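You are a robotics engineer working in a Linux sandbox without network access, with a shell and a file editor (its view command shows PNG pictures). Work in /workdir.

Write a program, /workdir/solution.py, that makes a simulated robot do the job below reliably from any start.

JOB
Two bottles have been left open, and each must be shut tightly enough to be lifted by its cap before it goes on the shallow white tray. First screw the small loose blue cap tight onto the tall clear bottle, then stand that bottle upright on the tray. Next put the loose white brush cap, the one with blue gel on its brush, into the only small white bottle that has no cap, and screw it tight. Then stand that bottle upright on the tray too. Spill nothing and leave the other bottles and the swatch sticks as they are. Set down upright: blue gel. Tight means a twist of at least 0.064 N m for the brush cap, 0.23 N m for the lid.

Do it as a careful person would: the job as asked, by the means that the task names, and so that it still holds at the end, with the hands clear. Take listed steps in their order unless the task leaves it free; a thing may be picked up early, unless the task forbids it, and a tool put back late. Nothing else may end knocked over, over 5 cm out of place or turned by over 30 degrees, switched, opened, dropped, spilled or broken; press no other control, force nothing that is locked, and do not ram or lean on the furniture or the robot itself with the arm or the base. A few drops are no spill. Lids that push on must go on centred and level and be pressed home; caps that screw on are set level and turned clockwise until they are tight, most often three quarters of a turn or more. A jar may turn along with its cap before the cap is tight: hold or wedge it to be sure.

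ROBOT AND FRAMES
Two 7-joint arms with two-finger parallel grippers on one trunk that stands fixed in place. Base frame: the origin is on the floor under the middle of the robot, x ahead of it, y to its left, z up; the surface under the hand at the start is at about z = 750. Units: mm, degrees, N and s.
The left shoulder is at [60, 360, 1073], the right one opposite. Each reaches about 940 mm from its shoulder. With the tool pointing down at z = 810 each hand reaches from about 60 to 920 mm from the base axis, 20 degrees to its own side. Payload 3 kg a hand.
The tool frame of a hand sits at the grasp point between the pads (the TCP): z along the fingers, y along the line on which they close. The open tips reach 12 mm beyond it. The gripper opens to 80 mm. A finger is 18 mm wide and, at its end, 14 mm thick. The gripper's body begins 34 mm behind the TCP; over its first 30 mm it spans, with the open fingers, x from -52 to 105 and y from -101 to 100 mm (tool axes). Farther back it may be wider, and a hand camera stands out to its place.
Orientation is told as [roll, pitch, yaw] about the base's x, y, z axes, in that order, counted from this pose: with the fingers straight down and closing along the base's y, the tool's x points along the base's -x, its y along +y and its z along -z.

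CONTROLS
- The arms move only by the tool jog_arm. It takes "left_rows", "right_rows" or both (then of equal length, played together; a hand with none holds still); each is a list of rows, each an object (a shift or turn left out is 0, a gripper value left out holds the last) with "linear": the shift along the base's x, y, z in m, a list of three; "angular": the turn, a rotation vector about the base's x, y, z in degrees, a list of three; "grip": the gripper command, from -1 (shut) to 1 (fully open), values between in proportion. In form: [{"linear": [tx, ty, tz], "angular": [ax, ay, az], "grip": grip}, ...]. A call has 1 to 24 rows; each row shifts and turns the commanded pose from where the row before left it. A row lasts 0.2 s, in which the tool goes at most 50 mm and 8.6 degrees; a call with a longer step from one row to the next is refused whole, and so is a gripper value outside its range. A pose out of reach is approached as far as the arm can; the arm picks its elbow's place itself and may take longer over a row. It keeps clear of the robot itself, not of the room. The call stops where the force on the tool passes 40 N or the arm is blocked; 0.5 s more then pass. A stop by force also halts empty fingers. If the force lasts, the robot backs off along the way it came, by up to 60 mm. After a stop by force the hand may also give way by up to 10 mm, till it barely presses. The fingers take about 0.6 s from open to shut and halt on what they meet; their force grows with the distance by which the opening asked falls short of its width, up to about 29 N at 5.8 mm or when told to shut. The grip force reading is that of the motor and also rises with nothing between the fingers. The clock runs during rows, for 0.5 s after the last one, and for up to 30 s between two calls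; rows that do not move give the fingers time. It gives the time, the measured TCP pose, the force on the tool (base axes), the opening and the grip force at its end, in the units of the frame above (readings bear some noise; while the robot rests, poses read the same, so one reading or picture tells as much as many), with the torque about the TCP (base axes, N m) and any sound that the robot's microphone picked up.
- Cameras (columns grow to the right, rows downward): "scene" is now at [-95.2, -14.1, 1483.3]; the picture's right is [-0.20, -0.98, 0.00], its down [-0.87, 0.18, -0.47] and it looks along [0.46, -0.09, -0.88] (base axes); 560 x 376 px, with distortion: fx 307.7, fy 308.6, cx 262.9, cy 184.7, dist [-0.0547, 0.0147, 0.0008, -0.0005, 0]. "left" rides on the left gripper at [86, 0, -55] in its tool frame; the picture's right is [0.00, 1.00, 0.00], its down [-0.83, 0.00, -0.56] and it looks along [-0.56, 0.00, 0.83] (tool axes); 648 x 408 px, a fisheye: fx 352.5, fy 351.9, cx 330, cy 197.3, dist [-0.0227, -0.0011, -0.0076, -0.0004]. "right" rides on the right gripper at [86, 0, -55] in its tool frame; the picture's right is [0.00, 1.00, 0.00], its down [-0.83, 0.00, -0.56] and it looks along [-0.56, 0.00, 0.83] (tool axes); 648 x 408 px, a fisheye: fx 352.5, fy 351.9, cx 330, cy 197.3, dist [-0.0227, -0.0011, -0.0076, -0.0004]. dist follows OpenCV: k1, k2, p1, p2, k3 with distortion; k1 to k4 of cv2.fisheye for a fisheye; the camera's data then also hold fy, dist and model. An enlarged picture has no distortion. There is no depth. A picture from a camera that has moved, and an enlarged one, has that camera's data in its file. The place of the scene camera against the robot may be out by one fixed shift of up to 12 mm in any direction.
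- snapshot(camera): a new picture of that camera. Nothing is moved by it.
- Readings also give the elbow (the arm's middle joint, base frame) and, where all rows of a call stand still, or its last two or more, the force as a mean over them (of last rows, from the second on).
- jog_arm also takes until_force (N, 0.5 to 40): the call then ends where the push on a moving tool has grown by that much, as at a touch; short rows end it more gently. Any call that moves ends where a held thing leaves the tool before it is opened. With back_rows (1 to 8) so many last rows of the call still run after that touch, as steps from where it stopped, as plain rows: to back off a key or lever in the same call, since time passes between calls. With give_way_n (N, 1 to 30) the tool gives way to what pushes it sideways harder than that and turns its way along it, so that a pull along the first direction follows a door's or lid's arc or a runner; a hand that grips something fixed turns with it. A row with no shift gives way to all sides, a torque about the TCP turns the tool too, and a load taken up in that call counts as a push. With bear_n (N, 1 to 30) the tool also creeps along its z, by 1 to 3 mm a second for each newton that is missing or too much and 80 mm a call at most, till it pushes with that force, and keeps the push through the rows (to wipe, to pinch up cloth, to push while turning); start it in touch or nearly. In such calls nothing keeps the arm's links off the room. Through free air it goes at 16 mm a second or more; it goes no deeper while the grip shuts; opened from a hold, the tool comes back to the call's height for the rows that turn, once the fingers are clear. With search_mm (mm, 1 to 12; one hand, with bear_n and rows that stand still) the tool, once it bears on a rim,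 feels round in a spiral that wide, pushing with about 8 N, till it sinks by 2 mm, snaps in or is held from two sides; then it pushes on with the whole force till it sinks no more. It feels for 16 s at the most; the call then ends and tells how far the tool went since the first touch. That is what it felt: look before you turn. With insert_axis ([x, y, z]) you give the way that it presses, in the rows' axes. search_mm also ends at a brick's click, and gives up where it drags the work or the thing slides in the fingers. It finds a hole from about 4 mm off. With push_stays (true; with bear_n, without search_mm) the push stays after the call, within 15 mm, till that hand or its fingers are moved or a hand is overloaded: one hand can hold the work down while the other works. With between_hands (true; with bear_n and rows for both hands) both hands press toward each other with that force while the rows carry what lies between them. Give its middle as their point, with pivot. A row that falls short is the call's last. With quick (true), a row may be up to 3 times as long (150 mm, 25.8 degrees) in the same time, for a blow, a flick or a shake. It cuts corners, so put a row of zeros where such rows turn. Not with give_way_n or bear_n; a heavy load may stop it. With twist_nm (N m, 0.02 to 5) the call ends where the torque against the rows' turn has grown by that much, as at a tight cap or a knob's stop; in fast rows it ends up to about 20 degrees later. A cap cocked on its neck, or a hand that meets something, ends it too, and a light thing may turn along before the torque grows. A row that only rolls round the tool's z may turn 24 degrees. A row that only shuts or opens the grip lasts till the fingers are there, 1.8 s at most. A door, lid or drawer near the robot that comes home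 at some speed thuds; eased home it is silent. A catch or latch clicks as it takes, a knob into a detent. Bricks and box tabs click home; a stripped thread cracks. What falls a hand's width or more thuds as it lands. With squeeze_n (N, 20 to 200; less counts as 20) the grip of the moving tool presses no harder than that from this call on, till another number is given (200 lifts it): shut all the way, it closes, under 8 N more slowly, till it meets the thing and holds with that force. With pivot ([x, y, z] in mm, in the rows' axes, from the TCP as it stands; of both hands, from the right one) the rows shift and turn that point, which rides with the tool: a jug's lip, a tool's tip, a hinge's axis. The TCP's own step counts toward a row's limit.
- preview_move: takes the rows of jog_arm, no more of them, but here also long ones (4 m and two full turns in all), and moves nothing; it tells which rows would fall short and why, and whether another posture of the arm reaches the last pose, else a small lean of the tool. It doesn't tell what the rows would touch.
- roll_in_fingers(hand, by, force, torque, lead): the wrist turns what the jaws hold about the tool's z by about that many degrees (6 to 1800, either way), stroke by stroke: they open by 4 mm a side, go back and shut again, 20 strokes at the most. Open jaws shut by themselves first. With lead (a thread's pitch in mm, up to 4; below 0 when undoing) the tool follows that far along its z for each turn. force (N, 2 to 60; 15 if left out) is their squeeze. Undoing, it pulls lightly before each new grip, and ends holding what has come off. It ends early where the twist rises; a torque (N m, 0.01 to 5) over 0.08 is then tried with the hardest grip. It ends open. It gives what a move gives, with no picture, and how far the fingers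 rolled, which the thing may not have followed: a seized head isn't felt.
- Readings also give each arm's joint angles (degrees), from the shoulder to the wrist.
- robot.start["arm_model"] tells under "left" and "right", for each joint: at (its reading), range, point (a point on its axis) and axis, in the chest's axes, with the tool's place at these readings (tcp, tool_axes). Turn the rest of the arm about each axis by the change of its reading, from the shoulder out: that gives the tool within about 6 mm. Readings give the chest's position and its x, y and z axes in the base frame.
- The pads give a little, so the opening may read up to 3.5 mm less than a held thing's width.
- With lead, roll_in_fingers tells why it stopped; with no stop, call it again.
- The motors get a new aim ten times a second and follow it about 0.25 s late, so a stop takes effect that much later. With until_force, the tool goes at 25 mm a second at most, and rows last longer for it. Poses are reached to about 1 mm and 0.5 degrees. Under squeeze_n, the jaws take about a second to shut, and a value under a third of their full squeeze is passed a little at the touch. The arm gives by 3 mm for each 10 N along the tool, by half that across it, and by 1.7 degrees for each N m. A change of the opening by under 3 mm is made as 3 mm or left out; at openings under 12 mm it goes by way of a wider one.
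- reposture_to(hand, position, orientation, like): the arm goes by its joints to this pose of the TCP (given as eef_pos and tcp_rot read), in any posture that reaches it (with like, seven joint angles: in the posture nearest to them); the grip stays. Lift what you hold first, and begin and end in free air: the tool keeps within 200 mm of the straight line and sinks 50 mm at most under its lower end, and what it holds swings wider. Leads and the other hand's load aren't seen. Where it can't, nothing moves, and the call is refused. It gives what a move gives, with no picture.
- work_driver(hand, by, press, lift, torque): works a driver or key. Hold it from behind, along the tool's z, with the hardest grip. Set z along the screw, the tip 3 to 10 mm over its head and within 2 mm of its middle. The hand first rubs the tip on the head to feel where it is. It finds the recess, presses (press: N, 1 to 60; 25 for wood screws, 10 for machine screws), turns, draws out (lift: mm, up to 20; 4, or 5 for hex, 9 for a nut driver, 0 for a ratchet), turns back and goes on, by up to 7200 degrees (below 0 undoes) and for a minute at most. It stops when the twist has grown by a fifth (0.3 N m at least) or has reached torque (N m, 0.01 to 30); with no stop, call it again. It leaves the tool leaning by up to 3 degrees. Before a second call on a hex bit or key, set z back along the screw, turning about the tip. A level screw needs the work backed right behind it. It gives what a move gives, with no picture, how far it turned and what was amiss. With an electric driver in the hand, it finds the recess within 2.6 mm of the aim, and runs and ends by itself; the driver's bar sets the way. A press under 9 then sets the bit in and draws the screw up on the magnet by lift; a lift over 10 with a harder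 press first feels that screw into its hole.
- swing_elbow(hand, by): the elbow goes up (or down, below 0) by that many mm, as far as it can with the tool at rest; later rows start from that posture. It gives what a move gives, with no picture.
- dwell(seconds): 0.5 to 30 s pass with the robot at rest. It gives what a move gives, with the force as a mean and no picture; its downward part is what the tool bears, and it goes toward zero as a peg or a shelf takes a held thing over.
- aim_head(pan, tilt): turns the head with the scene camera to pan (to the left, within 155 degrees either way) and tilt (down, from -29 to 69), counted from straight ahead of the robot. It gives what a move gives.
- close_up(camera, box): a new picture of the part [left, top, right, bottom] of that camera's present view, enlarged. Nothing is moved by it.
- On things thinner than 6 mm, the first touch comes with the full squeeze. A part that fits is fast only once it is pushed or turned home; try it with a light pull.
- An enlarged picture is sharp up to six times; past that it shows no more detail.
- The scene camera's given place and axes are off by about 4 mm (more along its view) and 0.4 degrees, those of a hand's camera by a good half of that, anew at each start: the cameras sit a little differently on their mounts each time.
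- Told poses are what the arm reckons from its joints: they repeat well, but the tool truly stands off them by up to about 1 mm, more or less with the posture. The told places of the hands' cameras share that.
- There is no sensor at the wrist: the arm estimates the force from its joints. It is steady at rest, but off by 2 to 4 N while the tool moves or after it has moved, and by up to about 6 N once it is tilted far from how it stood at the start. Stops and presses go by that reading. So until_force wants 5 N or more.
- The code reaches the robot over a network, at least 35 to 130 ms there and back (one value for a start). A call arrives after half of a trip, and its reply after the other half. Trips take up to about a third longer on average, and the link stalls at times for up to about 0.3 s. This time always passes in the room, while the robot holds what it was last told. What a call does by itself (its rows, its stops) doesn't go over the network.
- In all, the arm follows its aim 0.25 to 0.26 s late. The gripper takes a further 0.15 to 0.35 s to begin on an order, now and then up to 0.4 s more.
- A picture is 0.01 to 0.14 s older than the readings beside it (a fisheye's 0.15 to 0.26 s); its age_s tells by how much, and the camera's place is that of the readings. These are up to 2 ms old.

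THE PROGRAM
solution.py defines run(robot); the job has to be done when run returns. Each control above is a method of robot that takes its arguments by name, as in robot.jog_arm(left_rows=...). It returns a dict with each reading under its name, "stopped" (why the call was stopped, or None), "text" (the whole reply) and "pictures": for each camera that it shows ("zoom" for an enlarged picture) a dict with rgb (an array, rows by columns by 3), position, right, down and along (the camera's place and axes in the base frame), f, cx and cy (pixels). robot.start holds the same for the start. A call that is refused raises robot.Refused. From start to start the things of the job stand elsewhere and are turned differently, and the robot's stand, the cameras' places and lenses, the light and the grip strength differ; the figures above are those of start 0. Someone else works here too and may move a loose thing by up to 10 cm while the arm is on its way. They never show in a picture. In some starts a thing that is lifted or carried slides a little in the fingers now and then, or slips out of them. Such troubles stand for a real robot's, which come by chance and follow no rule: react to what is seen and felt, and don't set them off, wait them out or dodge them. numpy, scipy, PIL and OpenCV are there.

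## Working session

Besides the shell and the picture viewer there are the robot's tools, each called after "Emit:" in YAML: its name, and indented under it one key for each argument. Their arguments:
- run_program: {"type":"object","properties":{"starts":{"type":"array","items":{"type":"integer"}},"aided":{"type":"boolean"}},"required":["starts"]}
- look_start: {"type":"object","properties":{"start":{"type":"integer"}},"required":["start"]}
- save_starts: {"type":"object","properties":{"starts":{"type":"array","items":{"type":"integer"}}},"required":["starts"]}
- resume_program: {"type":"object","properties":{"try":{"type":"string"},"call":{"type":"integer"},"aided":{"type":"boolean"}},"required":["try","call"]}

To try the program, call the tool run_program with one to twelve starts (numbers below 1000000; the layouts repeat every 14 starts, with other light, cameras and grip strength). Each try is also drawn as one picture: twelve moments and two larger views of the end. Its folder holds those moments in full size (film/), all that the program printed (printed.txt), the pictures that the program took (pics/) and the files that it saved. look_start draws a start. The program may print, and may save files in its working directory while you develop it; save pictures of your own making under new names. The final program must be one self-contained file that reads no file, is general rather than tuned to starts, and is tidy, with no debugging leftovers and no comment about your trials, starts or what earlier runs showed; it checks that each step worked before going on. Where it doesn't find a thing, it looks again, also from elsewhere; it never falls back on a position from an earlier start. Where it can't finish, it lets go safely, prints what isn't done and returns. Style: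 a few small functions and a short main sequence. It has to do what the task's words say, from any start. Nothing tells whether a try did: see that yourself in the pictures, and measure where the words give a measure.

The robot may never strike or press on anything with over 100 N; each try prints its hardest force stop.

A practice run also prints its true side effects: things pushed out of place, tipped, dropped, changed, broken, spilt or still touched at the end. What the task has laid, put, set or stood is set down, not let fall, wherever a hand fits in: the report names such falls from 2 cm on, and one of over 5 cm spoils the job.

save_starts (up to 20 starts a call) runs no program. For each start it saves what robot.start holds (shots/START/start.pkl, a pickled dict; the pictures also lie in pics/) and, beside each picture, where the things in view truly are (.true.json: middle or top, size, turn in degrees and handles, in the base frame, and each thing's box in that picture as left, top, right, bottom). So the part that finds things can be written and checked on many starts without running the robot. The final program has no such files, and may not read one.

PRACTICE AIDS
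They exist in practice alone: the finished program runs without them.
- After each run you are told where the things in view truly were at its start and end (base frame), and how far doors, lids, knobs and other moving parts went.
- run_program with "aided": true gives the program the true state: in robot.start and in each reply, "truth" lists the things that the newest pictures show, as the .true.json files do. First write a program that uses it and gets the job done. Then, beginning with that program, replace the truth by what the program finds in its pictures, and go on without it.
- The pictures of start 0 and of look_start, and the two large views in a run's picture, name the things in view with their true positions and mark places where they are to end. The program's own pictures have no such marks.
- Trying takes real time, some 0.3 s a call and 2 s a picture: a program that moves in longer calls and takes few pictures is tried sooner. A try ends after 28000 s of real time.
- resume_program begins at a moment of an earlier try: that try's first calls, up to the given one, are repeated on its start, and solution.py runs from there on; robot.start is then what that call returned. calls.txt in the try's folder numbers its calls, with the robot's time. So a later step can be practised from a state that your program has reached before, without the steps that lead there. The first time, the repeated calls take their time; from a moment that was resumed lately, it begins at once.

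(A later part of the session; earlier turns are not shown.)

```bash
cd /workdir; sed -n 400,800p dev/sol.py
```

```text
            cell.left.travel(pose[:3] + 50 * UP, 0, -170)
        cell.left.go(at(cell.left.aim, pose[2] + 50))
        pair = list(islice(sights(cell, shape, pose, [(-170, 0), (-50, 0), (40, 0), (-110, 0)]), 2))
        if len(pair) == 2:
            (a, ray_a, _), (b, ray_b, _) = pair
            s, t = np.linalg.lstsq(np.c_[ray_a, -ray_b], b - a, rcond=None)[0]
            if norm(a + s * ray_a - b - t * ray_b) < 4:
                cell.places[shape.name] = np.r_[(a + s * ray_a + b + t * ray_b) / 2, 0]
                return cell.places[shape.name]
        pose = locate(cell, shape, z)
    raise Trouble(f"the {shape.name} is not where it seemed to be")


def calibrate(cell):
    """Measure on the clear bottle's ring how far the left and the scene camera are off."""
    ring = hover(cell, RING, RING_Z, lambda p: (p[:3] + 50 * UP + 60 * unit(20), 0, 20))
    views = list(sights(cell, RING, ring, [(20, 60), (20, 0), (-160, 0), (-160, 60)]))
    if len(views) < 4:
        raise Trouble("the clear bottle went out of sight")
    rows = np.vstack([np.c_[np.eye(2), np.c_[-np.eye(2), ray[:2] / ray[2]] @ axes] for _, ray, axes in views])
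    fit, misfit = np.linalg.lstsq(rows, np.concatenate([point[:2] for point, _, _ in views]), rcond=None)[:2]
    cell.left.park()
    ring = np.r_[fit[:2], RING_Z, 0]
    seen = cell.find("scene", RING, ring, 30)
    if misfit[0] > 2 or norm(fit[2:]) > 10 or seen is None:
        raise Trouble("the views of the clear bottle disagree")
    cell.shifts["left"] += fit[2:]
    cell.shifts["scene"] += (ring - seen)[:3]
    cell.places[RING.name] = ring


def find_tray(cell):
    """The tray's pose; the arms are parked for this."""
    tray = survey(cell, TRAY, RIM_Z)
    cell.places[TRAY.name] = locate(cell, TRAY, RIM_Z) if tray is None else tray
    return cell.places[TRAY.name]


# ---------------------------------------------------------------- the clear bottle

def approach_way(bottle):
    return heading((330, -400), bottle)


def hold_bottle(cell, shape):
    """Take the clear bottle from the side with the right hand, watching that it stays put."""
    cell.right.open(80)
    for _ in range(3):
        top = cell.places[shape.name]
        way = approach_way(top)
        for back, z in ((130, CLEAR_Z), (130, TABLE + 100), (90, TABLE + 72), (50, TABLE + 71)):
            cell.right.go(at(top, z) - back * unit(way), 90, way - 180)
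            seen = cell.find("scene", shape, top, 30)
            if seen is None or apart(seen, top) > 5:
                break
        else:
            return cell.right.grasp(at(top, z), 56)
        cell.right.park()
        locate(cell, shape, top[2])
        cell.left.park()
    raise Trouble("the clear bottle does not stay put")


def beyond(lid, ring):
    """Whether the left hand can take the lid while the right one holds the bottle."""
    return (lid - ring)[:3] @ unit(approach_way(ring)) > 60


def make_room(cell, lid, tray):
    """Ease the held bottle away from the lid where the left hand would not fit between them."""
    ring, right = cell.places[RING.name], cell.right
    for spot in (ring[:3] + far * unit(angle) for far in range(10, 130, 10) for angle in range(0, 360, 20)):
        away = (spot - ring[:3]) @ unit(heading(lid, ring)) >= 0
        if away and apart(spot, lid) > 105 and inside(tray, spot) < -38 and spot[0] >= min(ring[0], lid[0], tray[0]):
            right.rise(3)
            right.go(right.aim + spot - ring[:3], step=8)
            right.rise(-3)
            right.mark_rest()
            cell.places[RING.name] = np.r_[spot, 0]
            return
    raise Trouble("there is no room to take the lid")


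def turn_lid_over(cell):
    """Pass the lid to the right hand, which takes it from the other side and sets it beside the bottle."""
    left, right, tray = cell.left, cell.right, cell.places[TRAY.name]
    spot = at((tray[0], max(tray[1], cell.places[RING.name][1]) + 190), LID_Z + 6.5)
    meeting, side = np.array([420, 0, CLEAR_Z + 70]), unit(90)
    left.park()
    right.put_back()
    right.park()
    right.open(48)
    left.travel(meeting + 50 * side, 90, 90)
    right.travel(meeting - 50 * side, 90, -90, 90)
    left.settle(meeting + 6.5 * side)
    right.grasp(meeting - 6.5 * side, 28)
    right.holding = (spot, 0, 0, 0)
    left.open(48)
    left.go(meeting + 80 * side)
    clear_hands(cell)


def pick_lid(cell):
    """Take the lid from above; gives its middle in the tool's frame."""
    left, ring = cell.left, cell.places[RING.name]

    def stance(lid):
        if apart(lid, ring) < 95 or (cell.right.holding and not beyond(lid, ring)):
            raise Trouble("the lid lies too near the bottle")
        return lid[:3] + 42 * UP, 0, wrist(heading(lid, ring))

    left.open(48)
    lid = hover(cell, LID, LID_Z, stance)
    hollow = cell.view("left", lid, 35).contrasts(HOLLOW, lid, 1.3)[0]
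    left.grasp(lid[:3] + 6.5 * UP, 28)
    if hollow > HOLLOW.least:
        turn_lid_over(cell)
        raise Trouble("the lid had to be turned over first")
    held = left.axes.T @ (lid[:3] - left.position) * (1, 0, 1)
    left.go(at(left.aim, RING_Z + 65), step=20)
    return held


def seat_lid(cell, held):
    """Lower the lid over the neck till it rests on the thread."""
    left, ring = cell.left, cell.places[RING.name]

    def seated():
        lid = cell.find("left", LID._replace(least=0.2), left.position + left.axes @ held, 10, upright=True)
        return lid is not None and lid[2] < SHUT_Z + 7

    left.go(at(ring, left.aim[2]), step=25)
    left.go(yaw=50, swing=20)
    for _ in range(3):
        left.settle(at(ring, RING_Z + 62))
        ring = cell.find("left", RING, ring)
        if ring is None:
            raise Trouble("the clear bottle's neck is not under the lid")
        left.settle(at(ring, SHUT_Z + 21) - left.axes @ held)
        left.rise(-26, step=3, until_force=6)
        if not seated():
            left.go(bear_n=6, search_mm=4)
        if seated():
            return left.mark_rest()
    raise Trouble("the lid does not go over the neck")


def put_lid_on(cell):
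    calibrate(cell)
    tray, lid = find_tray(cell), locate(cell, LID, LID_Z)
    cell.left.park()
    if apart(lid, cell.places[RING.name]) < 100:
        hold_bottle(cell, RING)
        make_room(cell, lid, tray)
    if not beyond(lid, cell.places[RING.name]):
        clear_hands(cell)
    elif not cell.right.holding:
        hold_bottle(cell, RING)
    held = pick_lid(cell)
    if not cell.right.holding:
        cell.left.park()
        hold_bottle(cell, RING)
    seat_lid(cell, held)
    cell.places[SHUT.name] = np.r_[at(cell.places[RING.name], SHUT_Z), 0]


def regrasp_lid(cell, yaw):
    left = cell.left
    left.open(45)
    left.go(at(left.aim, max(left.aim[2], SHUT_Z + 45)))
    left.go(at(cell.places[SHUT.name], SHUT_Z + 45), yaw=yaw)
    lid = cell.find("left", SHUT, at(left.position, SHUT_Z + 1))
    if lid is None:
        raise Trouble("the lid is not on the neck")
    left.grasp(at(lid, SHUT_Z + 7), 28)


def tighten_lid(cell):
    """Turn the lid back a little, then on in small steps till both hands feel that it is tight."""
    left, right, twists = cell.left, cell.right, []
    if not right.holding:
        hold_bottle(cell, SHUT)
        regrasp_lid(cell, 10)
        left.go(yaw=50, swing=6, bear_n=5)
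    while len(twists) < 10 or np.mean(twists[-5:-1]) - np.median(twists) < 0.3:
        if len(twists) > 200:
            raise Trouble("the lid does not get tight")
        if left.angles[1] < -140:
            regrasp_lid(cell, 20)
        left.go(yaw=left.angles[1] - 4, bear_n=5)
        twists.append((left.read("moment")[2] - right.read("moment")[2]) / 2)
    clear_hands(cell)


# ---------------------------------------------------------------- the gel bottle

def pick_brush(cell):
    """Take the lying cap aslant and swing it upright; gives its tip in the tool's frame."""
    left = cell.left

    def grip_point(pose):
        return pose[:3] - 18 * unit(pose[3]) + 8 * UP

    left.open(32)
    brush = hover(cell, BRUSH, BRUSH_Z, lambda p: (grip_point(p) + 30 * UP, 40, wrist(p[3] - 180)))
    left.go(grip_point(brush) + 25 * UP, yaw=wrist(brush[3] - 180))
    left.grasp(grip_point(brush), 18.5)
    held = left.axes.T @ (brush[:3] + 34.3 * unit(brush[3]) - left.position) * (1, 0, 1)
    left.go(at(left.aim, TABLE + 150), step=20)
    left.go(pitch=-50)
    return held


def brush_offset(cell, neck, part, held):
    """From the neck to a part of the brush, by the two hands' cameras, which look at right angles."""
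    offset = np.zeros(3)
    for name in ("right", "left"):
        view = cell.view(name, neck[:3] + 20 * UP, 40)
        seen = view.find(NECK._replace(least=0.3), neck, 10, upright=True)[1]
        brush = view.find(part, cell.left.position + cell.left.axes @ held, 14, upright=True)[1]
        if seen is None or brush is None:
            raise Trouble(f"the {part.name} is not over the gel bottle's neck")
        across = unit(heading(view.eye, neck) + 90)
        offset += across * (across @ (brush - seen)[:3])
        offset[2] = brush[2] - seen[2]
    return offset


def lower_brush(cell, neck, part, held, by, least):
    """Centre a part of the brush over the neck and go down; where it catches, try beside that."""
    left, over = cell.left, cell.left.position
    for miss in [0 * UP] + [unit(angle) for angle in (0, 120, 240, 60, 180, 300)]:
        for _ in range(5):
            left.settle(over)
            over = left.position + miss - at(brush_offset(cell, neck, part, held), 0)
            if apart(over, left.position) < 0.55:
                break
        left.rise(-by, step=3, until_force=6)
        if over[2] - left.position[2] > least:
            return
    raise Trouble(f"the {part.name} does not go into the neck")


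def insert_brush(cell, neck, held, yaw=-48):
    """Thread the brush into the neck and leave the cap resting on the thread."""
    left, right = cell.left, cell.right
    left.go(yaw=yaw)
    over = at(neck, NECK_Z + 20) - left.axes @ held
    left.go(at(over, left.aim[2]), step=25)
    left.go(over, step=20)
    right.travel(at(neck, CLEAR_Z) - 200 * unit(yaw + 90), -20, yaw + 90)
    left.rise(15 - brush_offset(cell, neck, TIP, held)[2])
    lower_brush(cell, neck, TIP, held, by=31, least=27)
    lower_brush(cell, neck, STEM, held + 21.5 * UP @ left.axes, by=26, least=14.5)
    right.park()
    left.open(34)
    left.go(left.aim - 40 * left.axes[:, 2], step=15)
    cell.places[DISC.name] = np.r_[at(neck, DISC_Z + 4), 0]


def put_brush_in(cell):
    neck = hover(cell, NECK, NECK_Z, lambda p: (p[:3] + 55 * UP, 0, -150))
    cell.places.setdefault(BRUSH.name, neck)
    locate(cell, BRUSH, BRUSH_Z)
    insert_brush(cell, neck, pick_brush(cell))


def seat_brush(cell):
    """Pinch a cap that leans on the neck's rim upright, so that it sinks; gives its top."""
    left, neck = cell.left, cell.places[NECK.name]
    for _ in range(4):
        left.open(44)
        top = pinpoint(cell, DISC, DISC_Z + 4)
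        if top[2] < DISC_Z + 6.5:
            return top
        left.go(yaw=heading(neck, top) % 180 - 90, swing=20)
        left.grasp(at(neck, DISC_Z - 2), 18.5)
    raise Trouble("the brush cap does not sink onto its thread")


def tighten_brush(cell):
    """Screw the cap down, pressing ever harder so that the mat holds the bottle against the twist."""
    left = cell.left
    top = spot = seat_brush(cell)
    for press, by in ((8, 270), (8, 270), (8, 120), (15, 90), (28, 90)):
        left.go(yaw=60, swing=20)
        left.grasp(at(top, DISC_Z - 8), 18.5)
        left.go(at(spot, left.aim[2]), yaw=60 - by, swing=6, bear_n=press)
        left.open(36)
        cell.places[DISC.name] = np.r_[at(left.position, top[2]), 0]
        top = pinpoint(cell, DISC, DISC_Z)
    if abs(top[2] - DISC_Z) > 2:
        raise Trouble("the brush cap has not gone down its thread")


# ---------------------------------------------------------------- the tray

def stand_on_tray(cell, shape, z, grip, width, along, radius):
    """Carry a shut bottle by its cap to its end of the tray, and see that it stands there."""
    left = cell.left
    left.park()
    tray = find_tray(cell)
    way = unit(tray[3]) * np.sign(unit(tray[3]) @ (-0.5, -1, 0))
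    spot = tray[:3] + along * way
    left.open(width + 20)
    cap = pinpoint(cell, shape, z)
    left.go(yaw=wrist(heading((0, 0), way)) if shape is DISC else -60, swing=20)
    left.grasp(cap[:3] + grip * UP, width)
    left.go(at(left.aim, z + grip + 21), step=8)
    if shape is DISC and inside(tray, cap) < -100:
        left.go(left.aim - (100, 0, 0), step=15)
        lead = 150 * unit(heading(spot, left.aim))
        left.go(at(spot + lead - way * max(lead @ way + 10, 0), left.aim[2]), step=15)
    left.go(at(spot, left.aim[2]), step=10)
    if not left.rise(-28, step=3, until_force=6):
        raise Trouble(f"the {shape.name} did not come along with its cap")
    left.open(width + 24)
    cell.places[shape.name] = np.r_[at(spot, z + 4), 0]
    cap = pinpoint(cell, shape, z + 4)
    left.park()
    if abs(cap[2] - z - 3.5) > 3 or inside(find_tray(cell), cap) < radius:
        raise Trouble(f"the {shape.name} does not stand on the tray")


def place_clear_bottle(cell):
    stand_on_tray(cell, SHUT, SHUT_Z, grip=3, width=28, along=45, radius=28)


def place_gel_bottle(cell):
    stand_on_tray(cell, DISC, DISC_Z, grip=-8, width=18.5, along=-54, radius=17)


# ---------------------------------------------------------------- the job

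def clear_hands(cell):
    for arm in (cell.left, cell.right):
        arm.put_back()
        arm.park()


def works(cell, name, step):
    try:
        step(cell)
    except (Trouble, cell.robot.Refused) as trouble:
        print(f"Could not {name}: {trouble}.")
        return False
    return True


STEPS = [("put the lid on the clear bottle", put_lid_on),
         ("screw the lid tight", tighten_lid),
         ("stand the clear bottle on the tray", place_clear_bottle),
         ("put the brush cap into the gel bottle", put_brush_in),
         ("screw the brush cap tight", tighten_brush),
         ("stand the gel bottle on the tray", place_gel_bottle)]


def run(robot):
    cell, steps = Cell(robot), list(STEPS)
    for _ in range(8):
        if steps and works(cell, "clear the hands", clear_hands):
            while steps and works(cell, *steps[0]):
                del steps[0]
    works(cell, "clear the hands", clear_hands)
    print(f"Not done: {'; '.join(name for name, _ in steps)}." if steps else "Both bottles are shut and on the tray.")
```

```bash
cd /workdir; cp dev/sol.py solution.py; python3 -m py_compile solution.py && echo ok; cat dev/ed.py; cat dev/hooks.py; cat dev/summ.py
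```

```text
ok
import re
class Ed:
    def __init__(s,f='dev/sol.py'): s.f=f; s.t=open(f).read()
    def sub(s,a,b):
        assert s.t.count(a)==1,(s.t.count(a),a); s.t=s.t.replace(a,b)
    def fn(s,name,new):
        m=re.search(r'^( *)(def|class) '+name+r'\b.*?(?=^\n*(?! {0,0}\1 )\n* *[^ \n]|\Z)',s.t,re.S|re.M) if False else None
        L=s.t.split('\n'); idx=[i for i,l in enumerate(L) if re.match(r' *(def|class) '+name+r'\b',l)]; assert len(idx)==1,(name,idx)
        i=idx[0]; ind=len(L[i])-len(L[i].lstrip()); j=i+1
        while j<len(L) and (not L[j].strip() or len(L[j])-len(L[j].lstrip())>ind): j+=1
        if new.strip():
            while not L[j-1].strip(): j-=1
            L[i:j]=new.strip('\n').split('\n')
        else: L[i:j]=[]
        s.t='\n'.join(L)
    def save(s):
        open(s.f,'w').write(s.t); compile(s.t,s.f,'exec')
        open('solution.py','w').write(open('dev/sol.py').read()+open('dev/hooks.py').read())


# ======== practice add-on ========
import json as _json, sys as _sys, traceback as _tb
np.set_printoptions(precision=1, suppress=True, linewidth=200)
_LOG = open('log.txt', 'w'); _S = dict(n=0, T={}, cell=None, meta=[])
_NAMES = {'lid': 'lid', 'cleanser refill bottle': 'bottle', 'white swatch tray': 'tray', 'blue gel bottle': 'gel', 'brush cap': 'brush'}
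_OF = {'blue lid': 'lid', 'shut clear bottle': 'lid', 'open clear bottle': 'bottle', 'open gel bottle': 'gel', 'shut gel bottle': 'brush', 'brush cap': 'brush', 'brush tip': 'brush', 'brush stem': 'brush', 'tray': 'tray'}
def _log(*a): print(_S['n'], _S['cell'].readings['clock'], *a, file=_LOG, flush=True)
def _where():
    return '/'.join([f.name for f in _tb.extract_stack() if f.filename == _where.__code__.co_filename and not f.name.startswith(('_', '<')) and f.name not in ('run', 'find', 'view', 'call', 'jog', 'go', 'rise', 'likely_spots', 'stand_on_tray', 'shut_clear_bottle', 'put_brush_in', 'works')][-3:])
def _true(k):
    t = _S['T'].get(k)
    return '' if t is None else '| %s %s y%d t%d' % (k, t['centre'], t['yaw'], t['tilt'])
def _note(o):
    T = _S['T']
    for t in o.get('truth', []):
        if t['name'] == 'blue gel bottle': _S.setdefault('g0', np.array(t['centre']))
    for t in o.get('truth', []):
        k = _NAMES.get(t['name']); c = np.array(t['centre'])
        if k is None: continue
        if k == 'brush' and 'g0' in _S and abs(c[2] - 793) < 2 and min(norm((c - _S['g0'])[:2] - q) for q in [(27,-57),(39,-110),(71,65),(124,129),(111,194),(134,-11),(136,-161)]) < 15: continue
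        T[k] = t
_call = Cell.call
def _c(self, control, **k):
    if _S['cell'] is None: _S['cell'] = self; _note(self.robot.start)
    o = _call(self, control, **k); _S['n'] += 1; _note(o)
    x = [l for l in o['text'].split('\n') if not l.startswith(('left', 'right', 'chest', 'head', 'clock', 'taken', 'stops so far')) and 'times;' not in l and 'changed by as much' not in l]
    if x: _log('TEXT', control, _where(), str(x)[:260])
    if o.get('pictures'):
        _S['meta'].append(dict(n=_S['n'], tag=_where(), cam=k.get('camera'), T=dict(_S['T']))); _json.dump(_S['meta'], open('meta.json', 'w'))
    if 'until_force' in k: _log('TOUCH', _where(), bool(o['stopped']), o['left_eef_pos'], o['left_ft_force'], _true('lid' if 'clear_b' in _where() or 'lid' in _where() else 'brush'))
    if 'search_mm' in k: _log('SEARCH', o['left_eef_pos'], o['left_ft_force'], o['stopped'], _true('lid'), _true('brush'))
    elif k.get('bear_n', 0) > 5: _log('BEAR', k['bear_n'], o['left_eef_pos'], o['left_ft_force'], o['left_moment'][2], _true('brush'), _true('gel'))
    if k.get('bear_n', 0) == 5: _log('TWIST', o['left_tcp_rot'][2], o['left_eef_pos'][2], o['left_moment'][2], o['right_moment'][2], _true('lid'), _true('bottle'))
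    return o
Cell.call = _c
_find = View.find
def _f(self, shape, near, radius, upright=False):
    s, p = _find(self, shape._replace(least=0), near, radius, upright)
    ok = s >= shape.least
    if ok or 'survey' not in _where(): _log('SEE ' if ok else 'MISS', _where(), shape.name, '%.2f' % s, p, _true(_OF.get(shape.name)))
    return (s, p) if ok else (0, None)
View.find = _f
def _wrap(name, extra=lambda cell: ''):
    f = globals().get(name)
    if f is None: return
    def _w(cell, *a, **k):
        r = f(cell, *a, **k); _log('RET ', name, r, extra(cell)); return r
    globals()[name] = _w
for _n in ('pinpoint', 'pick_lid', 'pick_brush', 'brush_offset', 'height_on_axis'): _wrap(_n)
_wrap('calibrate', lambda c: (c.shifts['left'], c.shifts['scene'], c.places[RING.name], _true('bottle')))
_grasp = Arm.grasp
def _g(self, *a, **k):
    try: return _grasp(self, *a, **k)
    finally: _log('GRIP', _where(), self.position, self.read('grip_width'), self.read('grasp_force'))
Arm.grasp = _g
def _ti(self, *a): Exception.__init__(self, *a); _log('TROUBLE', _where(), *a)
Trouble.__init__ = _ti
import sys,glob,re
for r in sorted(glob.glob('runs/'+sys.argv[1]+'_*'),key=lambda r:int(r.split('start')[1])):
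    L=open(r+'/log.txt').read().split('\n'); g=lambda k:[l for l in L if k in l]
    tw=g('TWIST'); rel=lambda l:(lambda y:(int(y[1])-int(y[0])) if len(y)==2 else 0)(re.findall(r' y(-?\d+)',l))
    be=g('BEAR')
    pp=[l.split('[')[1].split()[2] for l in g('RET  pinpoint')]
    print(r[9:],'search',len(g('SEARCH')),'lidturn',(rel(tw[-1])-rel(tw[0])+4)%360 if tw else None,'n',len(tw),'gelrel',rel(be[-1])%360 if be else None,'tips',len(g('RET  brush_off')),'ins',[l.split('[')[1].split(']')[0].split()[-1] for l in g('TOUCH insert_brush')],'z',*pp,'miss',len(g('MISS')))
    for l in g('TROUBLE')[:4]+[l for l in g('TEXT') if 'first touch' not in l][:4]: print('     ',l[:200])
```

Emit:
run_program:
  starts: [125,126,127,128,129,130]

```text
start 125: the program ran to its end; ended at 578 s after 454 calls; force stops 0; side effects: none; picture: runs/034_start125/film.png
truly, at the start (base frame, mm): cleanser refill bottle middle [512.0, -15.0, 824.0], turned 25.0 degrees; white swatch tray middle [364.0, -207.0, 756.0], turned -107.0 degrees; blue gel bottle middle [704.0, 211.0, 777.0], turned -4.0 degrees; remover dispenser lid middle [742.0, -175.0, 850.0], turned to 0.0 degrees (shut 0.0, open 125.0); drill switch middle [585.0, -259.0, 773.0], slid to 0.0 (shut 0.0, open 7.0); cleanser dispenser lid middle [732.0, -75.0, 850.0], turned to 0.0 degrees (shut 0.0, open 125.0); nail drill middle [585.0, -270.0, 760.0], turned -90.0 degrees; glass brush dish middle [655.0, -215.0, 768.0], turned -90.0 degrees; lint-free wipe middle [589.0, -141.0, 750.0], its own corners [[561.0, -106.0, 750.0], [555.0, -168.0, 751.0], [617.0, -176.0, 750.0], [623.0, -114.0, 751.0]], 100% lying open; brush cap middle [628.0, 226.0, 760.0], turned -47.0 degrees; remover dispenser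 middle [745.0, -175.0, 800.0], turned -90.0 degrees; buffing block middle [645.0, -310.0, 762.0], turned -86.0 degrees; brush cap middle [775.0, 275.0, 793.0], turned -102.0 degrees; blue swatch stick middle [686.0, 292.0, 753.0], turned -119.0 degrees; green swatch stick middle [631.0, 187.0, 753.0], turned -177.0 degrees; drill bit middle [585.0, -355.0, 760.0], turned to -0.0 degrees (shut 0.0, open 360.0)
truly, at the end (base frame, mm): cleanser refill bottle middle [350.0, -250.0, 828.0], turned 25.0 degrees; white swatch tray middle [364.0, -207.0, 756.0], turned -107.0 degrees; blue gel bottle middle [380.0, -156.0, 780.0], turned 57.0 degrees; dusting brush middle [630.0, -450.0, 787.0], turned -90.0 degrees; emery board middle [565.0, -455.0, 752.0], turned -89.0 degrees; lid middle [350.0, -250.0, 898.0], turned 106.0 degrees; ninety-nine second button middle [725.0, 559.0, 843.0], slid to -0.0 (shut 0.0, open 2.0); sixty second button middle [725.0, 595.0, 843.0], slid to -0.0 (shut 0.0, open 2.0); yellow swatch stick middle [645.0, 426.0, 753.0], turned 179.0 degrees; thirty second button middle [725.0, 631.0, 843.0], slid to -0.0 (shut 0.0, open 2.0); drill bit middle [585.0, -355.0, 760.0], turned to -0.0 degrees (shut 0.0, open 360.0); brush pot middle [715.0, -425.0, 793.0], turned -90.0 degrees; buffing block middle [645.0, -310.0, 762.0], turned -86.0 degrees; drill switch middle [585.0, -259.0, 773.0], slid to 0.0 (shut 0.0, open 7.0)
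truly, parts that move: remover dispenser lid turns from 0 (shut) to 125 (open) degrees: 0 at the start, 0 to 0 on the way, 0 at the end; drill switch slides from 0 (shut) to 7 (open) mm: 0 at the start, 0 to 0 on the way, 0 at the end; cleanser dispenser lid turns from 0 (shut) to 125 (open) degrees: 0 at the start, 0 to 0 on the way, 0 at the end; drill bit turns from 0 (shut) to 360 (open) degrees: -0 at the start, -0 to -0 on the way, -0 at the end; ninety-nine second button slides from 0 (shut) to 2 (open) mm: -0 at the start, -0 to -0 on the way, -0 at the end; sixty second button slides from 0 (shut) to 2 (open) mm: -0 at the start, -0 to -0 on the way, -0 at the end; thirty second button slides from 0 (shut) to 2 (open) mm: -0 at the start, -0 to -0 on the way, -0 at the end
Both bottles are shut and on the tray.

start 126: the program ran to its end; ended at 581 s after 456 calls; force stops 0; side effects: none; picture: runs/034_start126/film.png
truly, at the start (base frame, mm): cleanser refill bottle middle [369.0, 104.0, 824.0], turned 104.0 degrees; white swatch tray middle [385.0, -39.0, 756.0], turned 3.0 degrees; blue gel bottle middle [704.0, 261.0, 777.0], turned -4.0 degrees; remover dispenser lid middle [742.0, -125.0, 850.0], turned to 0.0 degrees (shut 0.0, open 125.0); cleanser dispenser lid middle [732.0, -25.0, 850.0], turned to 0.0 degrees (shut 0.0, open 125.0); remover dispenser middle [746.0, -125.0, 800.0], turned -90.0 degrees; cleanser dispenser middle [736.0, -25.0, 800.0], turned -90.0 degrees; glass brush dish middle [655.0, -165.0, 768.0], turned -90.0 degrees; drill switch middle [585.0, -209.0, 773.0], slid to 0.0 (shut 0.0, open 7.0); lid middle [400.0, 180.0, 758.0], turned -90.0 degrees; lint-free wipe middle [589.0, -91.0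, 750.0], its own corners [[561.0, -56.0, 750.0], [555.0, -118.0, 751.0], [617.0, -126.0, 750.0], [623.0, -64.0, 751.0]], 100% lying open; nail drill middle [585.0, -220.0, 760.0], turned -90.0 degrees; lint-free wipe middle [606.0, -16.0, 750.0], its own corners [[572.0, 13.0, 750.0], [578.0, -48.0, 750.0], [640.0, -45.0, 750.0], [634.0, 17.0, 750.0]], 100% lying open; buffing block middle [645.0, -260.0, 762.0], turned -86.0 degrees; mixer cup middle [885.0, -60.0, 816.0], slid to -0.0 (shut 0.0, open 4.0); mixer switch middle [843.0, -60.0, 785.0], turned to -12.0 degrees (shut -12.0, open 12.0)
truly, at the end (base frame, mm): cleanser refill bottle middle [339.0, -44.0, 828.0], turned 100.0 degrees; white swatch tray middle [385.0, -39.0, 756.0], turned 3.0 degrees; blue gel bottle middle [439.0, -40.0, 780.0], turned 64.0 degrees; dusting brush middle [630.0, -400.0, 787.0], turned -90.0 degrees; emery board middle [565.0, -405.0, 752.0], turned -89.0 degrees; yellow swatch stick middle [645.0, 476.0, 753.0], turned 179.0 degrees; ninety-nine second button middle [725.0, 609.0, 843.0], slid to -0.0 (shut 0.0, open 2.0); sixty second button middle [725.0, 645.0, 843.0], slid to -0.0 (shut 0.0, open 2.0); thirty second button middle [725.0, 681.0, 843.0], slid to -0.0 (shut 0.0, open 2.0); drill bit middle [585.0, -305.0, 760.0], turned to -0.0 degrees (shut 0.0, open 360.0); brush pot middle [715.0, -375.0, 793.0], turned -90.0 degrees; blue swatch stick middle [686.0, 342.0, 753.0], turned -119.0 degrees
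truly, parts that move: remover dispenser lid turns from 0 (shut) to 125 (open) degrees: 0 at the start, 0 to 0 on the way, 0 at the end; cleanser dispenser lid turns from 0 (shut) to 125 (open) degrees: 0 at the start, 0 to 0 on the way, 0 at the end; drill switch slides from 0 (shut) to 7 (open) mm: 0 at the start, 0 to 0 on the way, 0 at the end; mixer cup slides from 0 (shut) to 4 (open) mm: -0 at the start, -0 to -0 on the way, -0 at the end; mixer switch turns from -12 (shut) to 12 (open) degrees: -12 at the start, -12 to -12 on the way, -12 at the end; ninety-nine second button slides from 0 (shut) to 2 (open) mm: -0 at the start, -0 to -0 on the way, -0 at the end; sixty second button slides from 0 (shut) to 2 (open) mm: -0 at the start, -0 to -0 on the way, -0 at the end; thirty second button slides from 0 (shut) to 2 (open) mm: -0 at the start, -0 to -0 on the way, -0 at the end
Both bottles are shut and on the tray.

start 127: the program ran to its end; ended at 582 s after 498 calls; force stops 0; side effects: cleanser bottle/cap is still touched; picture: runs/034_start127/film.png
truly, at the start (base frame, mm): cleanser refill bottle middle [451.0, 18.0, 824.0], turned 153.0 degrees; white swatch tray middle [374.0, -210.0, 756.0], turned -143.0 degrees; blue gel bottle middle [704.0, 261.0, 777.0], turned -4.0 degrees; remover dispenser lid middle [742.0, -125.0, 850.0], turned to 0.0 degrees (shut 0.0, open 125.0); cleanser dispenser lid middle [732.0, -25.0, 850.0], turned to 0.0 degrees (shut 0.0, open 125.0); drill switch middle [585.0, -209.0, 773.0], slid to 0.0 (shut 0.0, open 7.0); glass brush dish middle [655.0, -165.0, 768.0], turned -90.0 degrees; remover dispenser middle [745.0, -125.0, 800.0], turned -90.0 degrees; nail drill middle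 [585.0, -220.0, 760.0], turned -90.0 degrees; buffing block middle [645.0, -260.0, 762.0], turned -86.0 degrees; lint-free wipe middle [589.0, -91.0, 750.0], its own corners [[561.0, -56.0, 750.0], [555.0, -118.0, 751.0], [617.0, -126.0, 750.0], [623.0, -64.0, 751.0]], 100% lying open; brush cap middle [628.0, 276.0, 760.0], turned -47.0 degrees; cleanser dispenser middle [735.0, -25.0, 800.0], turned -90.0 degrees; drill bit middle [585.0, -305.0, 760.0], turned to -0.0 degrees (shut 0.0, open 360.0); nail art brush middle [697.0, -253.0, 754.0], turned -87.0 degrees; lid middle [400.0, 180.0, 758.0], turned -90.0 degrees
truly, at the end (base frame, mm): cleanser refill bottle middle [451.0, 18.0, 824.0], turned 153.0 degrees; white swatch tray middle [374.0, -210.0, 756.0], turned -143.0 degrees; blue gel bottle middle [704.0, 261.0, 777.0], turned -4.0 degrees; dusting brush middle [630.0, -400.0, 787.0], turned -90.0 degrees; emery board middle [565.0, -405.0, 752.0], turned -89.0 degrees; yellow swatch stick middle [645.0, 476.0, 753.0], turned 179.0 degrees; drill bit middle [585.0, -305.0, 760.0], turned to -0.0 degrees (shut 0.0, open 360.0); brush pot middle [715.0, -375.0, 793.0], turned -90.0 degrees; brush cap middle [628.0, 276.0, 760.0], turned -47.0 degrees; blue swatch stick middle [686.0, 342.0, 753.0], turned -119.0 degrees
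truly, parts that move: remover dispenser lid turns from 0 (shut) to 125 (open) degrees: 0 at the start, 0 to 0 on the way, 0 at the end; cleanser dispenser lid turns from 0 (shut) to 125 (open) degrees: 0 at the start, 0 to 0 on the way, 0 at the end; drill switch slides from 0 (shut) to 7 (open) mm: 0 at the start, 0 to 0 on the way, 0 at the end; drill bit turns from 0 (shut) to 360 (open) degrees: -0 at the start, -0 to -0 on the way, -0 at the end; ninety-nine second button slides from 0 (shut) to 2 (open) mm: -0 at the start, -0 to -0 on the way, -0 at the end; sixty second button slides from 0 (shut) to 2 (open) mm: -0 at the start, -0 to -0 on the way, -0 at the end; thirty second button slides from 0 (shut) to 2 (open) mm: -0 at the start, -0 to -0 on the way, -0 at the end
Could not put the lid on the clear bottle: a thing slipped out of the fingers.
Could not put the lid on the clear bottle: the blue lid is nowhere to be seen.
Could not put the lid on the clear bottle: the blue lid is nowhere to be seen.
Could not put the lid on the clear bottle: the blue lid is nowhere to be seen.
Could not put the lid on the clear bottle: the blue lid is nowhere to be seen.
Could not put the lid on the clear bottle: the blue lid is nowhere to be seen.
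Could not put the lid on the clear bottle: the blue lid is nowhere to be seen.
Could not put the lid on the clear bottle: the blue lid is nowhere to be seen.
Not done: put the lid on the clear bottle; screw the lid tight; stand the clear bottle on the tray; put the brush cap into the gel bottle; screw the brush cap tight; stand the gel bottle on the tray.

start 128: the program ran to its end; ended at 535 s after 439 calls; force stops 0; side effects: none; picture: runs/034_start128/film.png
truly, at the start (base frame, mm): cleanser refill bottle middle [355.0, -28.0, 824.0], turned 35.0 degrees; white swatch tray middle [340.0, -265.0, 756.0], turned -86.0 degrees; blue gel bottle middle [654.0, 211.0, 777.0], turned -4.0 degrees; remover dispenser lid middle [692.0, -175.0, 850.0], turned to 0.0 degrees (shut 0.0, open 125.0); brush cap middle [681.0, 154.0, 793.0], turned -117.0 degrees; brush cap middle [578.0, 226.0, 760.0], turned -47.0 degrees; cleanser dispenser lid middle [682.0, -75.0, 850.0], turned to 0.0 degrees (shut 0.0, open 125.0); brush cap middle [725.0, 276.0, 793.0], turned -102.0 degrees; green swatch stick middle [581.0, 187.0, 753.0], turned -177.0 degrees; blue swatch stick middle [636.0, 292.0, 753.0], turned -119.0 degrees; brush cap middle [694.0, 101.0, 793.0], turned -50.0 degrees; flowered work mat middle [658.0, 220.0, 751.0], turned -90.0 degrees; drill switch middle [535.0, -259.0, 773.0], slid to 0.0 (shut 0.0, open 7.0); green gel bottle middle [681.0, 154.0, 777.0], turned -117.0 degrees; glass brush dish middle [605.0, -215.0, 768.0], turned -90.0 degrees; remover dispenser middle [695.0, -175.0, 800.0], turned -90.0 degrees
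truly, at the end (base frame, mm): cleanser refill bottle middle [343.0, -310.0, 828.0], turned 35.0 degrees; white swatch tray middle [340.0, -265.0, 756.0], turned -86.0 degrees; blue gel bottle middle [336.0, -212.0, 780.0], turned 56.0 degrees; lid middle [343.0, -310.0, 897.0], turned 141.0 degrees; dusting brush middle [580.0, -450.0, 787.0], turned -90.0 degrees; ninety-nine second button middle [675.0, 559.0, 843.0], slid to -0.0 (shut 0.0, open 2.0); emery board middle [515.0, -455.0, 752.0], turned -89.0 degrees; sixty second button middle [675.0, 595.0, 843.0], slid to -0.0 (shut 0.0, open 2.0); thirty second button middle [675.0, 631.0, 843.0], slid to -0.0 (shut 0.0, open 2.0); yellow swatch stick middle [595.0, 426.0, 753.0], turned 179.0 degrees; drill bit middle [535.0, -355.0, 760.0], turned to -0.0 degrees (shut 0.0, open 360.0); brush pot middle [665.0, -425.0, 793.0], turned -90.0 degrees; gel curing lamp middle [730.0, 595.0, 796.0], turned -90.0 degrees; buffing block middle [595.0, -310.0, 762.0], turned -86.0 degrees; curing lamp tray middle [707.0, 595.0, 762.0], slid to 0.0 (shut 0.0, open 125.0); drill switch middle [535.0, -259.0, 773.0], slid to 0.0 (shut 0.0, open 7.0)
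truly, parts that move: remover dispenser lid turns from 0 (shut) to 125 (open) degrees: 0 at the start, 0 to 0 on the way, 0 at the end; cleanser dispenser lid turns from 0 (shut) to 125 (open) degrees: 0 at the start, 0 to 0 on the way, 0 at the end; drill switch slides from 0 (shut) to 7 (open) mm: 0 at the start, 0 to 0 on the way, 0 at the end; ninety-nine second button slides from 0 (shut) to 2 (open) mm: -0 at the start, -0 to -0 on the way, -0 at the end; sixty second button slides from 0 (shut) to 2 (open) mm: -0 at the start, -0 to -0 on the way, -0 at the end; thirty second button slides from 0 (shut) to 2 (open) mm: -0 at the start, -0 to -0 on the way, -0 at the end; drill bit turns from 0 (shut) to 360 (open) degrees: -0 at the start, -0 to -0 on the way, -0 at the end; curing lamp tray slides from 0 (shut) to 125 (open) mm: 0 at the start, 0 to 0 on the way, 0 at the end
Both bottles are shut and on the tray.

start 129: the program ran to its end; ended at 581 s after 474 calls; force stops 0; side effects: none; picture: runs/034_start129/film.png
truly, at the start (base frame, mm): cleanser refill bottle middle [416.0, 45.0, 824.0], turned -96.0 degrees; white swatch tray middle [356.0, -121.0, 756.0], turned -176.0 degrees; blue gel bottle middle [654.0, 211.0, 777.0], turned -4.0 degrees; remover dispenser lid middle [692.0, -175.0, 850.0], turned to 0.0 degrees (shut 0.0, open 125.0); cleanser dispenser lid middle [682.0, -75.0, 850.0], turned to 0.0 degrees (shut 0.0, open 125.0); remover dispenser middle [695.0, -175.0, 800.0], turned -90.0 degrees; cleanser dispenser middle [685.0, -75.0, 800.0], turned -90.0 degrees; mixer cup middle [835.0, -110.0, 816.0], slid to -0.0 (shut 0.0, open 4.0); glass brush dish middle [605.0, -215.0, 768.0], turned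 -90.0 degrees; brush cap middle [725.0, 276.0, 793.0], turned -102.0 degrees; mixer switch middle [793.0, -110.0, 785.0], turned to -12.0 degrees (shut -12.0, open 12.0); brush cap middle [681.0, 154.0, 793.0], turned -117.0 degrees; brush cap middle [578.0, 226.0, 760.0], turned -47.0 degrees; drill switch middle [535.0, -259.0, 773.0], slid to 0.0 (shut 0.0, open 7.0); light bar middle [915.0, 340.0, 1077.0], turned to 0.0 degrees (shut 0.0, open 40.0); lint-free wipe middle [539.0, -141.0, 750.0], its own corners [[511.0, -106.0, 750.0], [505.0, -168.0, 751.0], [567.0, -176.0, 750.0], [573.0, -114.0, 751.0]], 100% lying open
truly, at the end (base frame, mm): cleanser refill bottle middle [309.0, -124.0, 828.0], turned -95.0 degrees; white swatch tray middle [356.0, -121.0, 756.0], turned -176.0 degrees; blue gel bottle middle [407.0, -117.0, 780.0], turned 56.0 degrees; dusting brush middle [580.0, -450.0, 787.0], turned -90.0 degrees; ninety-nine second button middle [675.0, 559.0, 843.0], slid to -0.0 (shut 0.0, open 2.0); emery board middle [515.0, -455.0, 752.0], turned -89.0 degrees; sixty second button middle [675.0, 595.0, 843.0], slid to -0.0 (shut 0.0, open 2.0); thirty second button middle [675.0, 631.0, 843.0], slid to -0.0 (shut 0.0, open 2.0); yellow swatch stick middle [595.0, 426.0, 753.0], turned 179.0 degrees; brush pot middle [665.0, -425.0, 793.0], turned -90.0 degrees; drill bit middle [535.0, -355.0, 760.0], turned to -0.0 degrees (shut 0.0, open 360.0); gel curing lamp middle [730.0, 595.0, 796.0], turned -90.0 degrees; buffing block middle [595.0, -310.0, 762.0], turned -86.0 degrees; curing lamp tray middle [707.0, 595.0, 762.0], slid to 0.0 (shut 0.0, open 125.0); drill switch middle [535.0, -259.0, 773.0], slid to 0.0 (shut 0.0, open 7.0);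 brush cap middle [765.0, 405.0, 793.0], turned -102.0 degrees
truly, parts that move: remover dispenser lid turns from 0 (shut) to 125 (open) degrees: 0 at the start, 0 to 0 on the way, 0 at the end; cleanser dispenser lid turns from 0 (shut) to 125 (open) degrees: 0 at the start, 0 to 0 on the way, 0 at the end; mixer cup slides from 0 (shut) to 4 (open) mm: -0 at the start, -0 to -0 on the way, -0 at the end; mixer switch turns from -12 (shut) to 12 (open) degrees: -12 at the start, -12 to -12 on the way, -12 at the end; drill switch slides from 0 (shut) to 7 (open) mm: 0 at the start, 0 to 0 on the way, 0 at the end; light bar turns from 0 (shut) to 40 (open) degrees: 0 at the start, 0 to 0 on the way, 0 at the end; ninety-nine second button slides from 0 (shut) to 2 (open) mm: -0 at the start, -0 to -0 on the way, -0 at the end; sixty second button slides from 0 (shut) to 2 (open) mm: -0 at the start, -0 to -0 on the way, -0 at the end
Both bottles are shut and on the tray.

start 130: the program ran to its end; ended at 556 s after 420 calls; force stops 0; side effects: none; picture: runs/034_start130/film.png
truly, at the start (base frame, mm): cleanser refill bottle middle [382.0, -49.0, 824.0], turned 140.0 degrees; white swatch tray middle [315.0, -287.0, 756.0], turned 149.0 degrees; blue gel bottle middle [654.0, 211.0, 777.0], turned -4.0 degrees; remover dispenser lid middle [692.0, -175.0, 850.0], turned to 0.0 degrees (shut 0.0, open 125.0); cleanser dispenser lid middle [682.0, -75.0, 850.0], turned to 0.0 degrees (shut 0.0, open 125.0); drill switch middle [535.0, -259.0, 773.0], slid to 0.0 (shut 0.0, open 7.0); glass brush dish middle [605.0, -215.0, 768.0], turned -90.0 degrees; lint-free wipe middle [539.0, -141.0, 750.0], its own corners [[511.0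, -106.0, 750.0], [505.0, -168.0, 751.0], [567.0, -176.0, 750.0], [573.0, -114.0, 751.0]], 100% lying open; nail drill middle [535.0, -270.0, 760.0], turned -90.0 degrees; remover dispenser middle [696.0, -175.0, 800.0], turned -90.0 degrees; cleanser dispenser middle [686.0, -75.0, 800.0], turned -90.0 degrees; lint-free wipe middle [556.0, -66.0, 750.0], its own corners [[522.0, -37.0, 750.0], [528.0, -98.0, 750.0], [590.0, -95.0, 750.0], [584.0, -33.0, 750.0]], 100% lying open; buffing block middle [595.0, -310.0, 762.0], turned -86.0 degrees; drill bit middle [535.0, -355.0, 760.0], turned to -0.0 degrees (shut 0.0, open 360.0); nail art brush middle [647.0, -302.0, 754.0], turned -87.0 degrees; purple swatch stick middle [576.0, 15.0, 753.0], turned -178.0 degrees
truly, at the end (base frame, mm): cleanser refill bottle middle [354.0, -312.0, 828.0], turned 140.0 degrees; white swatch tray middle [315.0, -287.0, 756.0], turned 149.0 degrees; blue gel bottle middle [267.0, -262.0, 780.0], turned 57.0 degrees; lid middle [354.0, -312.0, 897.0], turned 129.0 degrees; dusting brush middle [580.0, -450.0, 787.0], turned -90.0 degrees; ninety-nine second button middle [675.0, 559.0, 843.0], slid to -0.0 (shut 0.0, open 2.0); emery board middle [515.0, -455.0, 752.0], turned -89.0 degrees; sixty second button middle [675.0, 595.0, 843.0], slid to -0.0 (shut 0.0, open 2.0); thirty second button middle [675.0, 631.0, 843.0], slid to -0.0 (shut 0.0, open 2.0); yellow swatch stick middle [595.0, 426.0, 753.0], turned 179.0 degrees; brush pot middle [665.0, -425.0, 793.0], turned -90.0 degrees; drill bit middle [535.0, -355.0, 760.0], turned to -0.0 degrees (shut 0.0, open 360.0); gel curing lamp middle [730.0, 595.0, 796.0], turned -90.0 degrees; buffing block middle [595.0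, -310.0, 762.0], turned -86.0 degrees; curing lamp tray middle [707.0, 595.0, 762.0], slid to 0.0 (shut 0.0, open 125.0); drill switch middle [535.0, -259.0, 773.0], slid to 0.0 (shut 0.0, open 7.0)
truly, parts that move: remover dispenser lid turns from 0 (shut) to 125 (open) degrees: 0 at the start, 0 to 0 on the way, 0 at the end; cleanser dispenser lid turns from 0 (shut) to 125 (open) degrees: 0 at the start, 0 to 0 on the way, 0 at the end; drill switch slides from 0 (shut) to 7 (open) mm: 0 at the start, 0 to 0 on the way, 0 at the end; drill bit turns from 0 (shut) to 360 (open) degrees: -0 at the start, -0 to -0 on the way, -0 at the end; ninety-nine second button slides from 0 (shut) to 2 (open) mm: -0 at the start, -0 to -0 on the way, -0 at the end; sixty second button slides from 0 (shut) to 2 (open) mm: -0 at the start, -0 to -0 on the way, -0 at the end; thirty second button slides from 0 (shut) to 2 (open) mm: -0 at the start, -0 to -0 on the way, -0 at the end; curing lamp tray slides from 0 (shut) to 125 (open) mm: 0 at the start, 0 to 0 on the way, 0 at the end
Both bottles are shut and on the tray.
```

View /workdir/runs/034_start127/film.png

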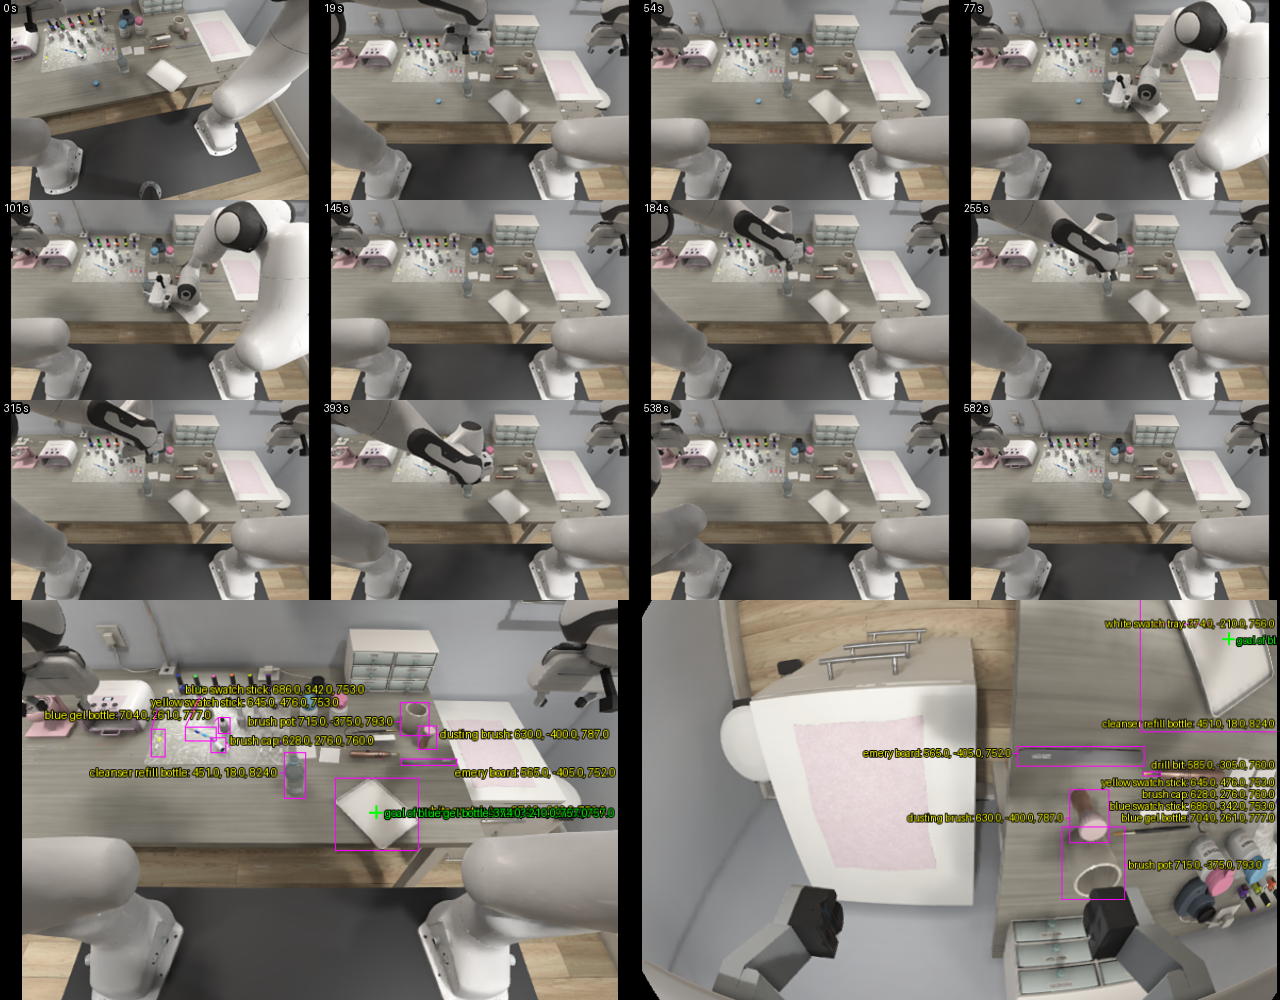

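```bash
cd /workdir; sed -n 45,100p runs/034_start127/calls.txt | cut -c1-220; ls runs/034_start127/pics | grep png | head -50 | tr '\n' ' '; cat dev/mont.py
```

```text
45 47.3 s close_up
46 48.5 s close_up
47 49.6 s close_up
48 50.7 s close_up
49 51.3 s close_up
50 52.0 s close_up
51 52.6 s close_up
52 53.6 s jog_arm
53 56.6 s jog_arm
54 58.2 s jog_arm
55 58.7 s snapshot
56 59.2 s close_up
57 60.2 s jog_arm
58 63.1 s jog_arm
59 64.7 s jog_arm
60 65.5 s jog_arm
61 69.7 s jog_arm
62 70.2 s close_up
63 71.6 s jog_arm
64 72.1 s close_up
65 73.2 s jog_arm
66 73.7 s close_up
67 74.6 s jog_arm
68 75.1 s close_up
69 77.1 s jog_arm
70 77.9 s jog_arm
71 78.7 s jog_arm
72 80.6 s jog_arm
73 81.9 s jog_arm
74 82.7 s jog_arm
75 85.3 s jog_arm
76 86.9 s jog_arm
77 87.4 s close_up
78 88.0 s close_up
79 89.5 s jog_arm
80 90.3 s jog_arm
81 92.0 s jog_arm
82 94.6 s jog_arm
83 95.6 s jog_arm
84 96.8 s jog_arm
85 97.6 s jog_arm
86 100.9 s jog_arm
87 102.5 s jog_arm
88 103.7 s jog_arm
89 105.5 s jog_arm
90 106.9 s jog_arm
91 111.4 s jog_arm
92 112.2 s jog_arm
93 113.0 s jog_arm
94 116.6 s jog_arm
95 118.3 s jog_arm
96 119.0 s close_up
97 119.9 s jog_arm
98 120.7 s jog_arm
99 121.2 s close_up
100 122.3 s jog_arm
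000_left.png 000_right.png 000_scene.png 002_left.png 003_right.png 004_scene.png 014_zoom.png 016_zoom.png 017_zoom.png 018_zoom.png 023_left.png 024_zoom.png 029_zoom.png 032_zoom.png 035_zoom.png 039_zoom.png 043_zoom.png 050_zoom.png 051_zoom.png 052_zoom.png 053_zoom.png 055_zoom.png 056_zoom.png 057_zoom.png 058_zoom.png 059_zoom.png 064_left.png 066_zoom.png 073_zoom.png 076_zoom.png 078_zoom.png 080_zoom.png 091_zoom.png 092_zoom.png 115_zoom.png 119_zoom.png 122_zoom.png 126_zoom.png 129_zoom.png 136_zoom.png 137_zoom.png 138_zoom.png 139_zoom.png 140_zoom.png 145_left.png 146_zoom.png 147_zoom.png 148_zoom.png 149_zoom.png 154_left.png import sys
from PIL import Image
def mont(out,files,cols=3,scale=1.0):
    ims=[Image.open(f).convert('RGB') if isinstance(f,str) else Image.fromarray(f) for f in files]
    ims=[i.resize((int(i.width*scale),int(i.height*scale)),Image.LANCZOS) for i in ims]
    w=max(i.width for i in ims)
    rows=[ims[k:k+cols] for k in range(0,len(ims),cols)]
    W=Image.new('RGB',(w*min(cols,len(ims)),sum(max(i.height for i in r) for r in rows)))
    y=0
    for r in rows:
        for k,i in enumerate(r): W.paste(i,(k*w,y))
        y+=max(i.height for i in r)
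    W.save(out)
if __name__=='__main__': mont(sys.argv[1],sys.argv[4:],int(sys.argv[2]),float(sys.argv[3]))
```

```bash
cd /workdir; P=runs/034_start127/pics; python3 dev/mont.py v/a127.png 2 1.0 $P/064_left.png $P/145_left.png $P/154_left.png $(ls $P/*_left.png | tail -1); ls runs/034_start127/film
```

```text
00_0s.png
01_19s.png
02_54s.png
03_77s.png
04_101s.png
05_145s.png
06_184s.png
07_255s.png
08_315s.png
09_393s.png
10_538s.png
11_582s.png
```

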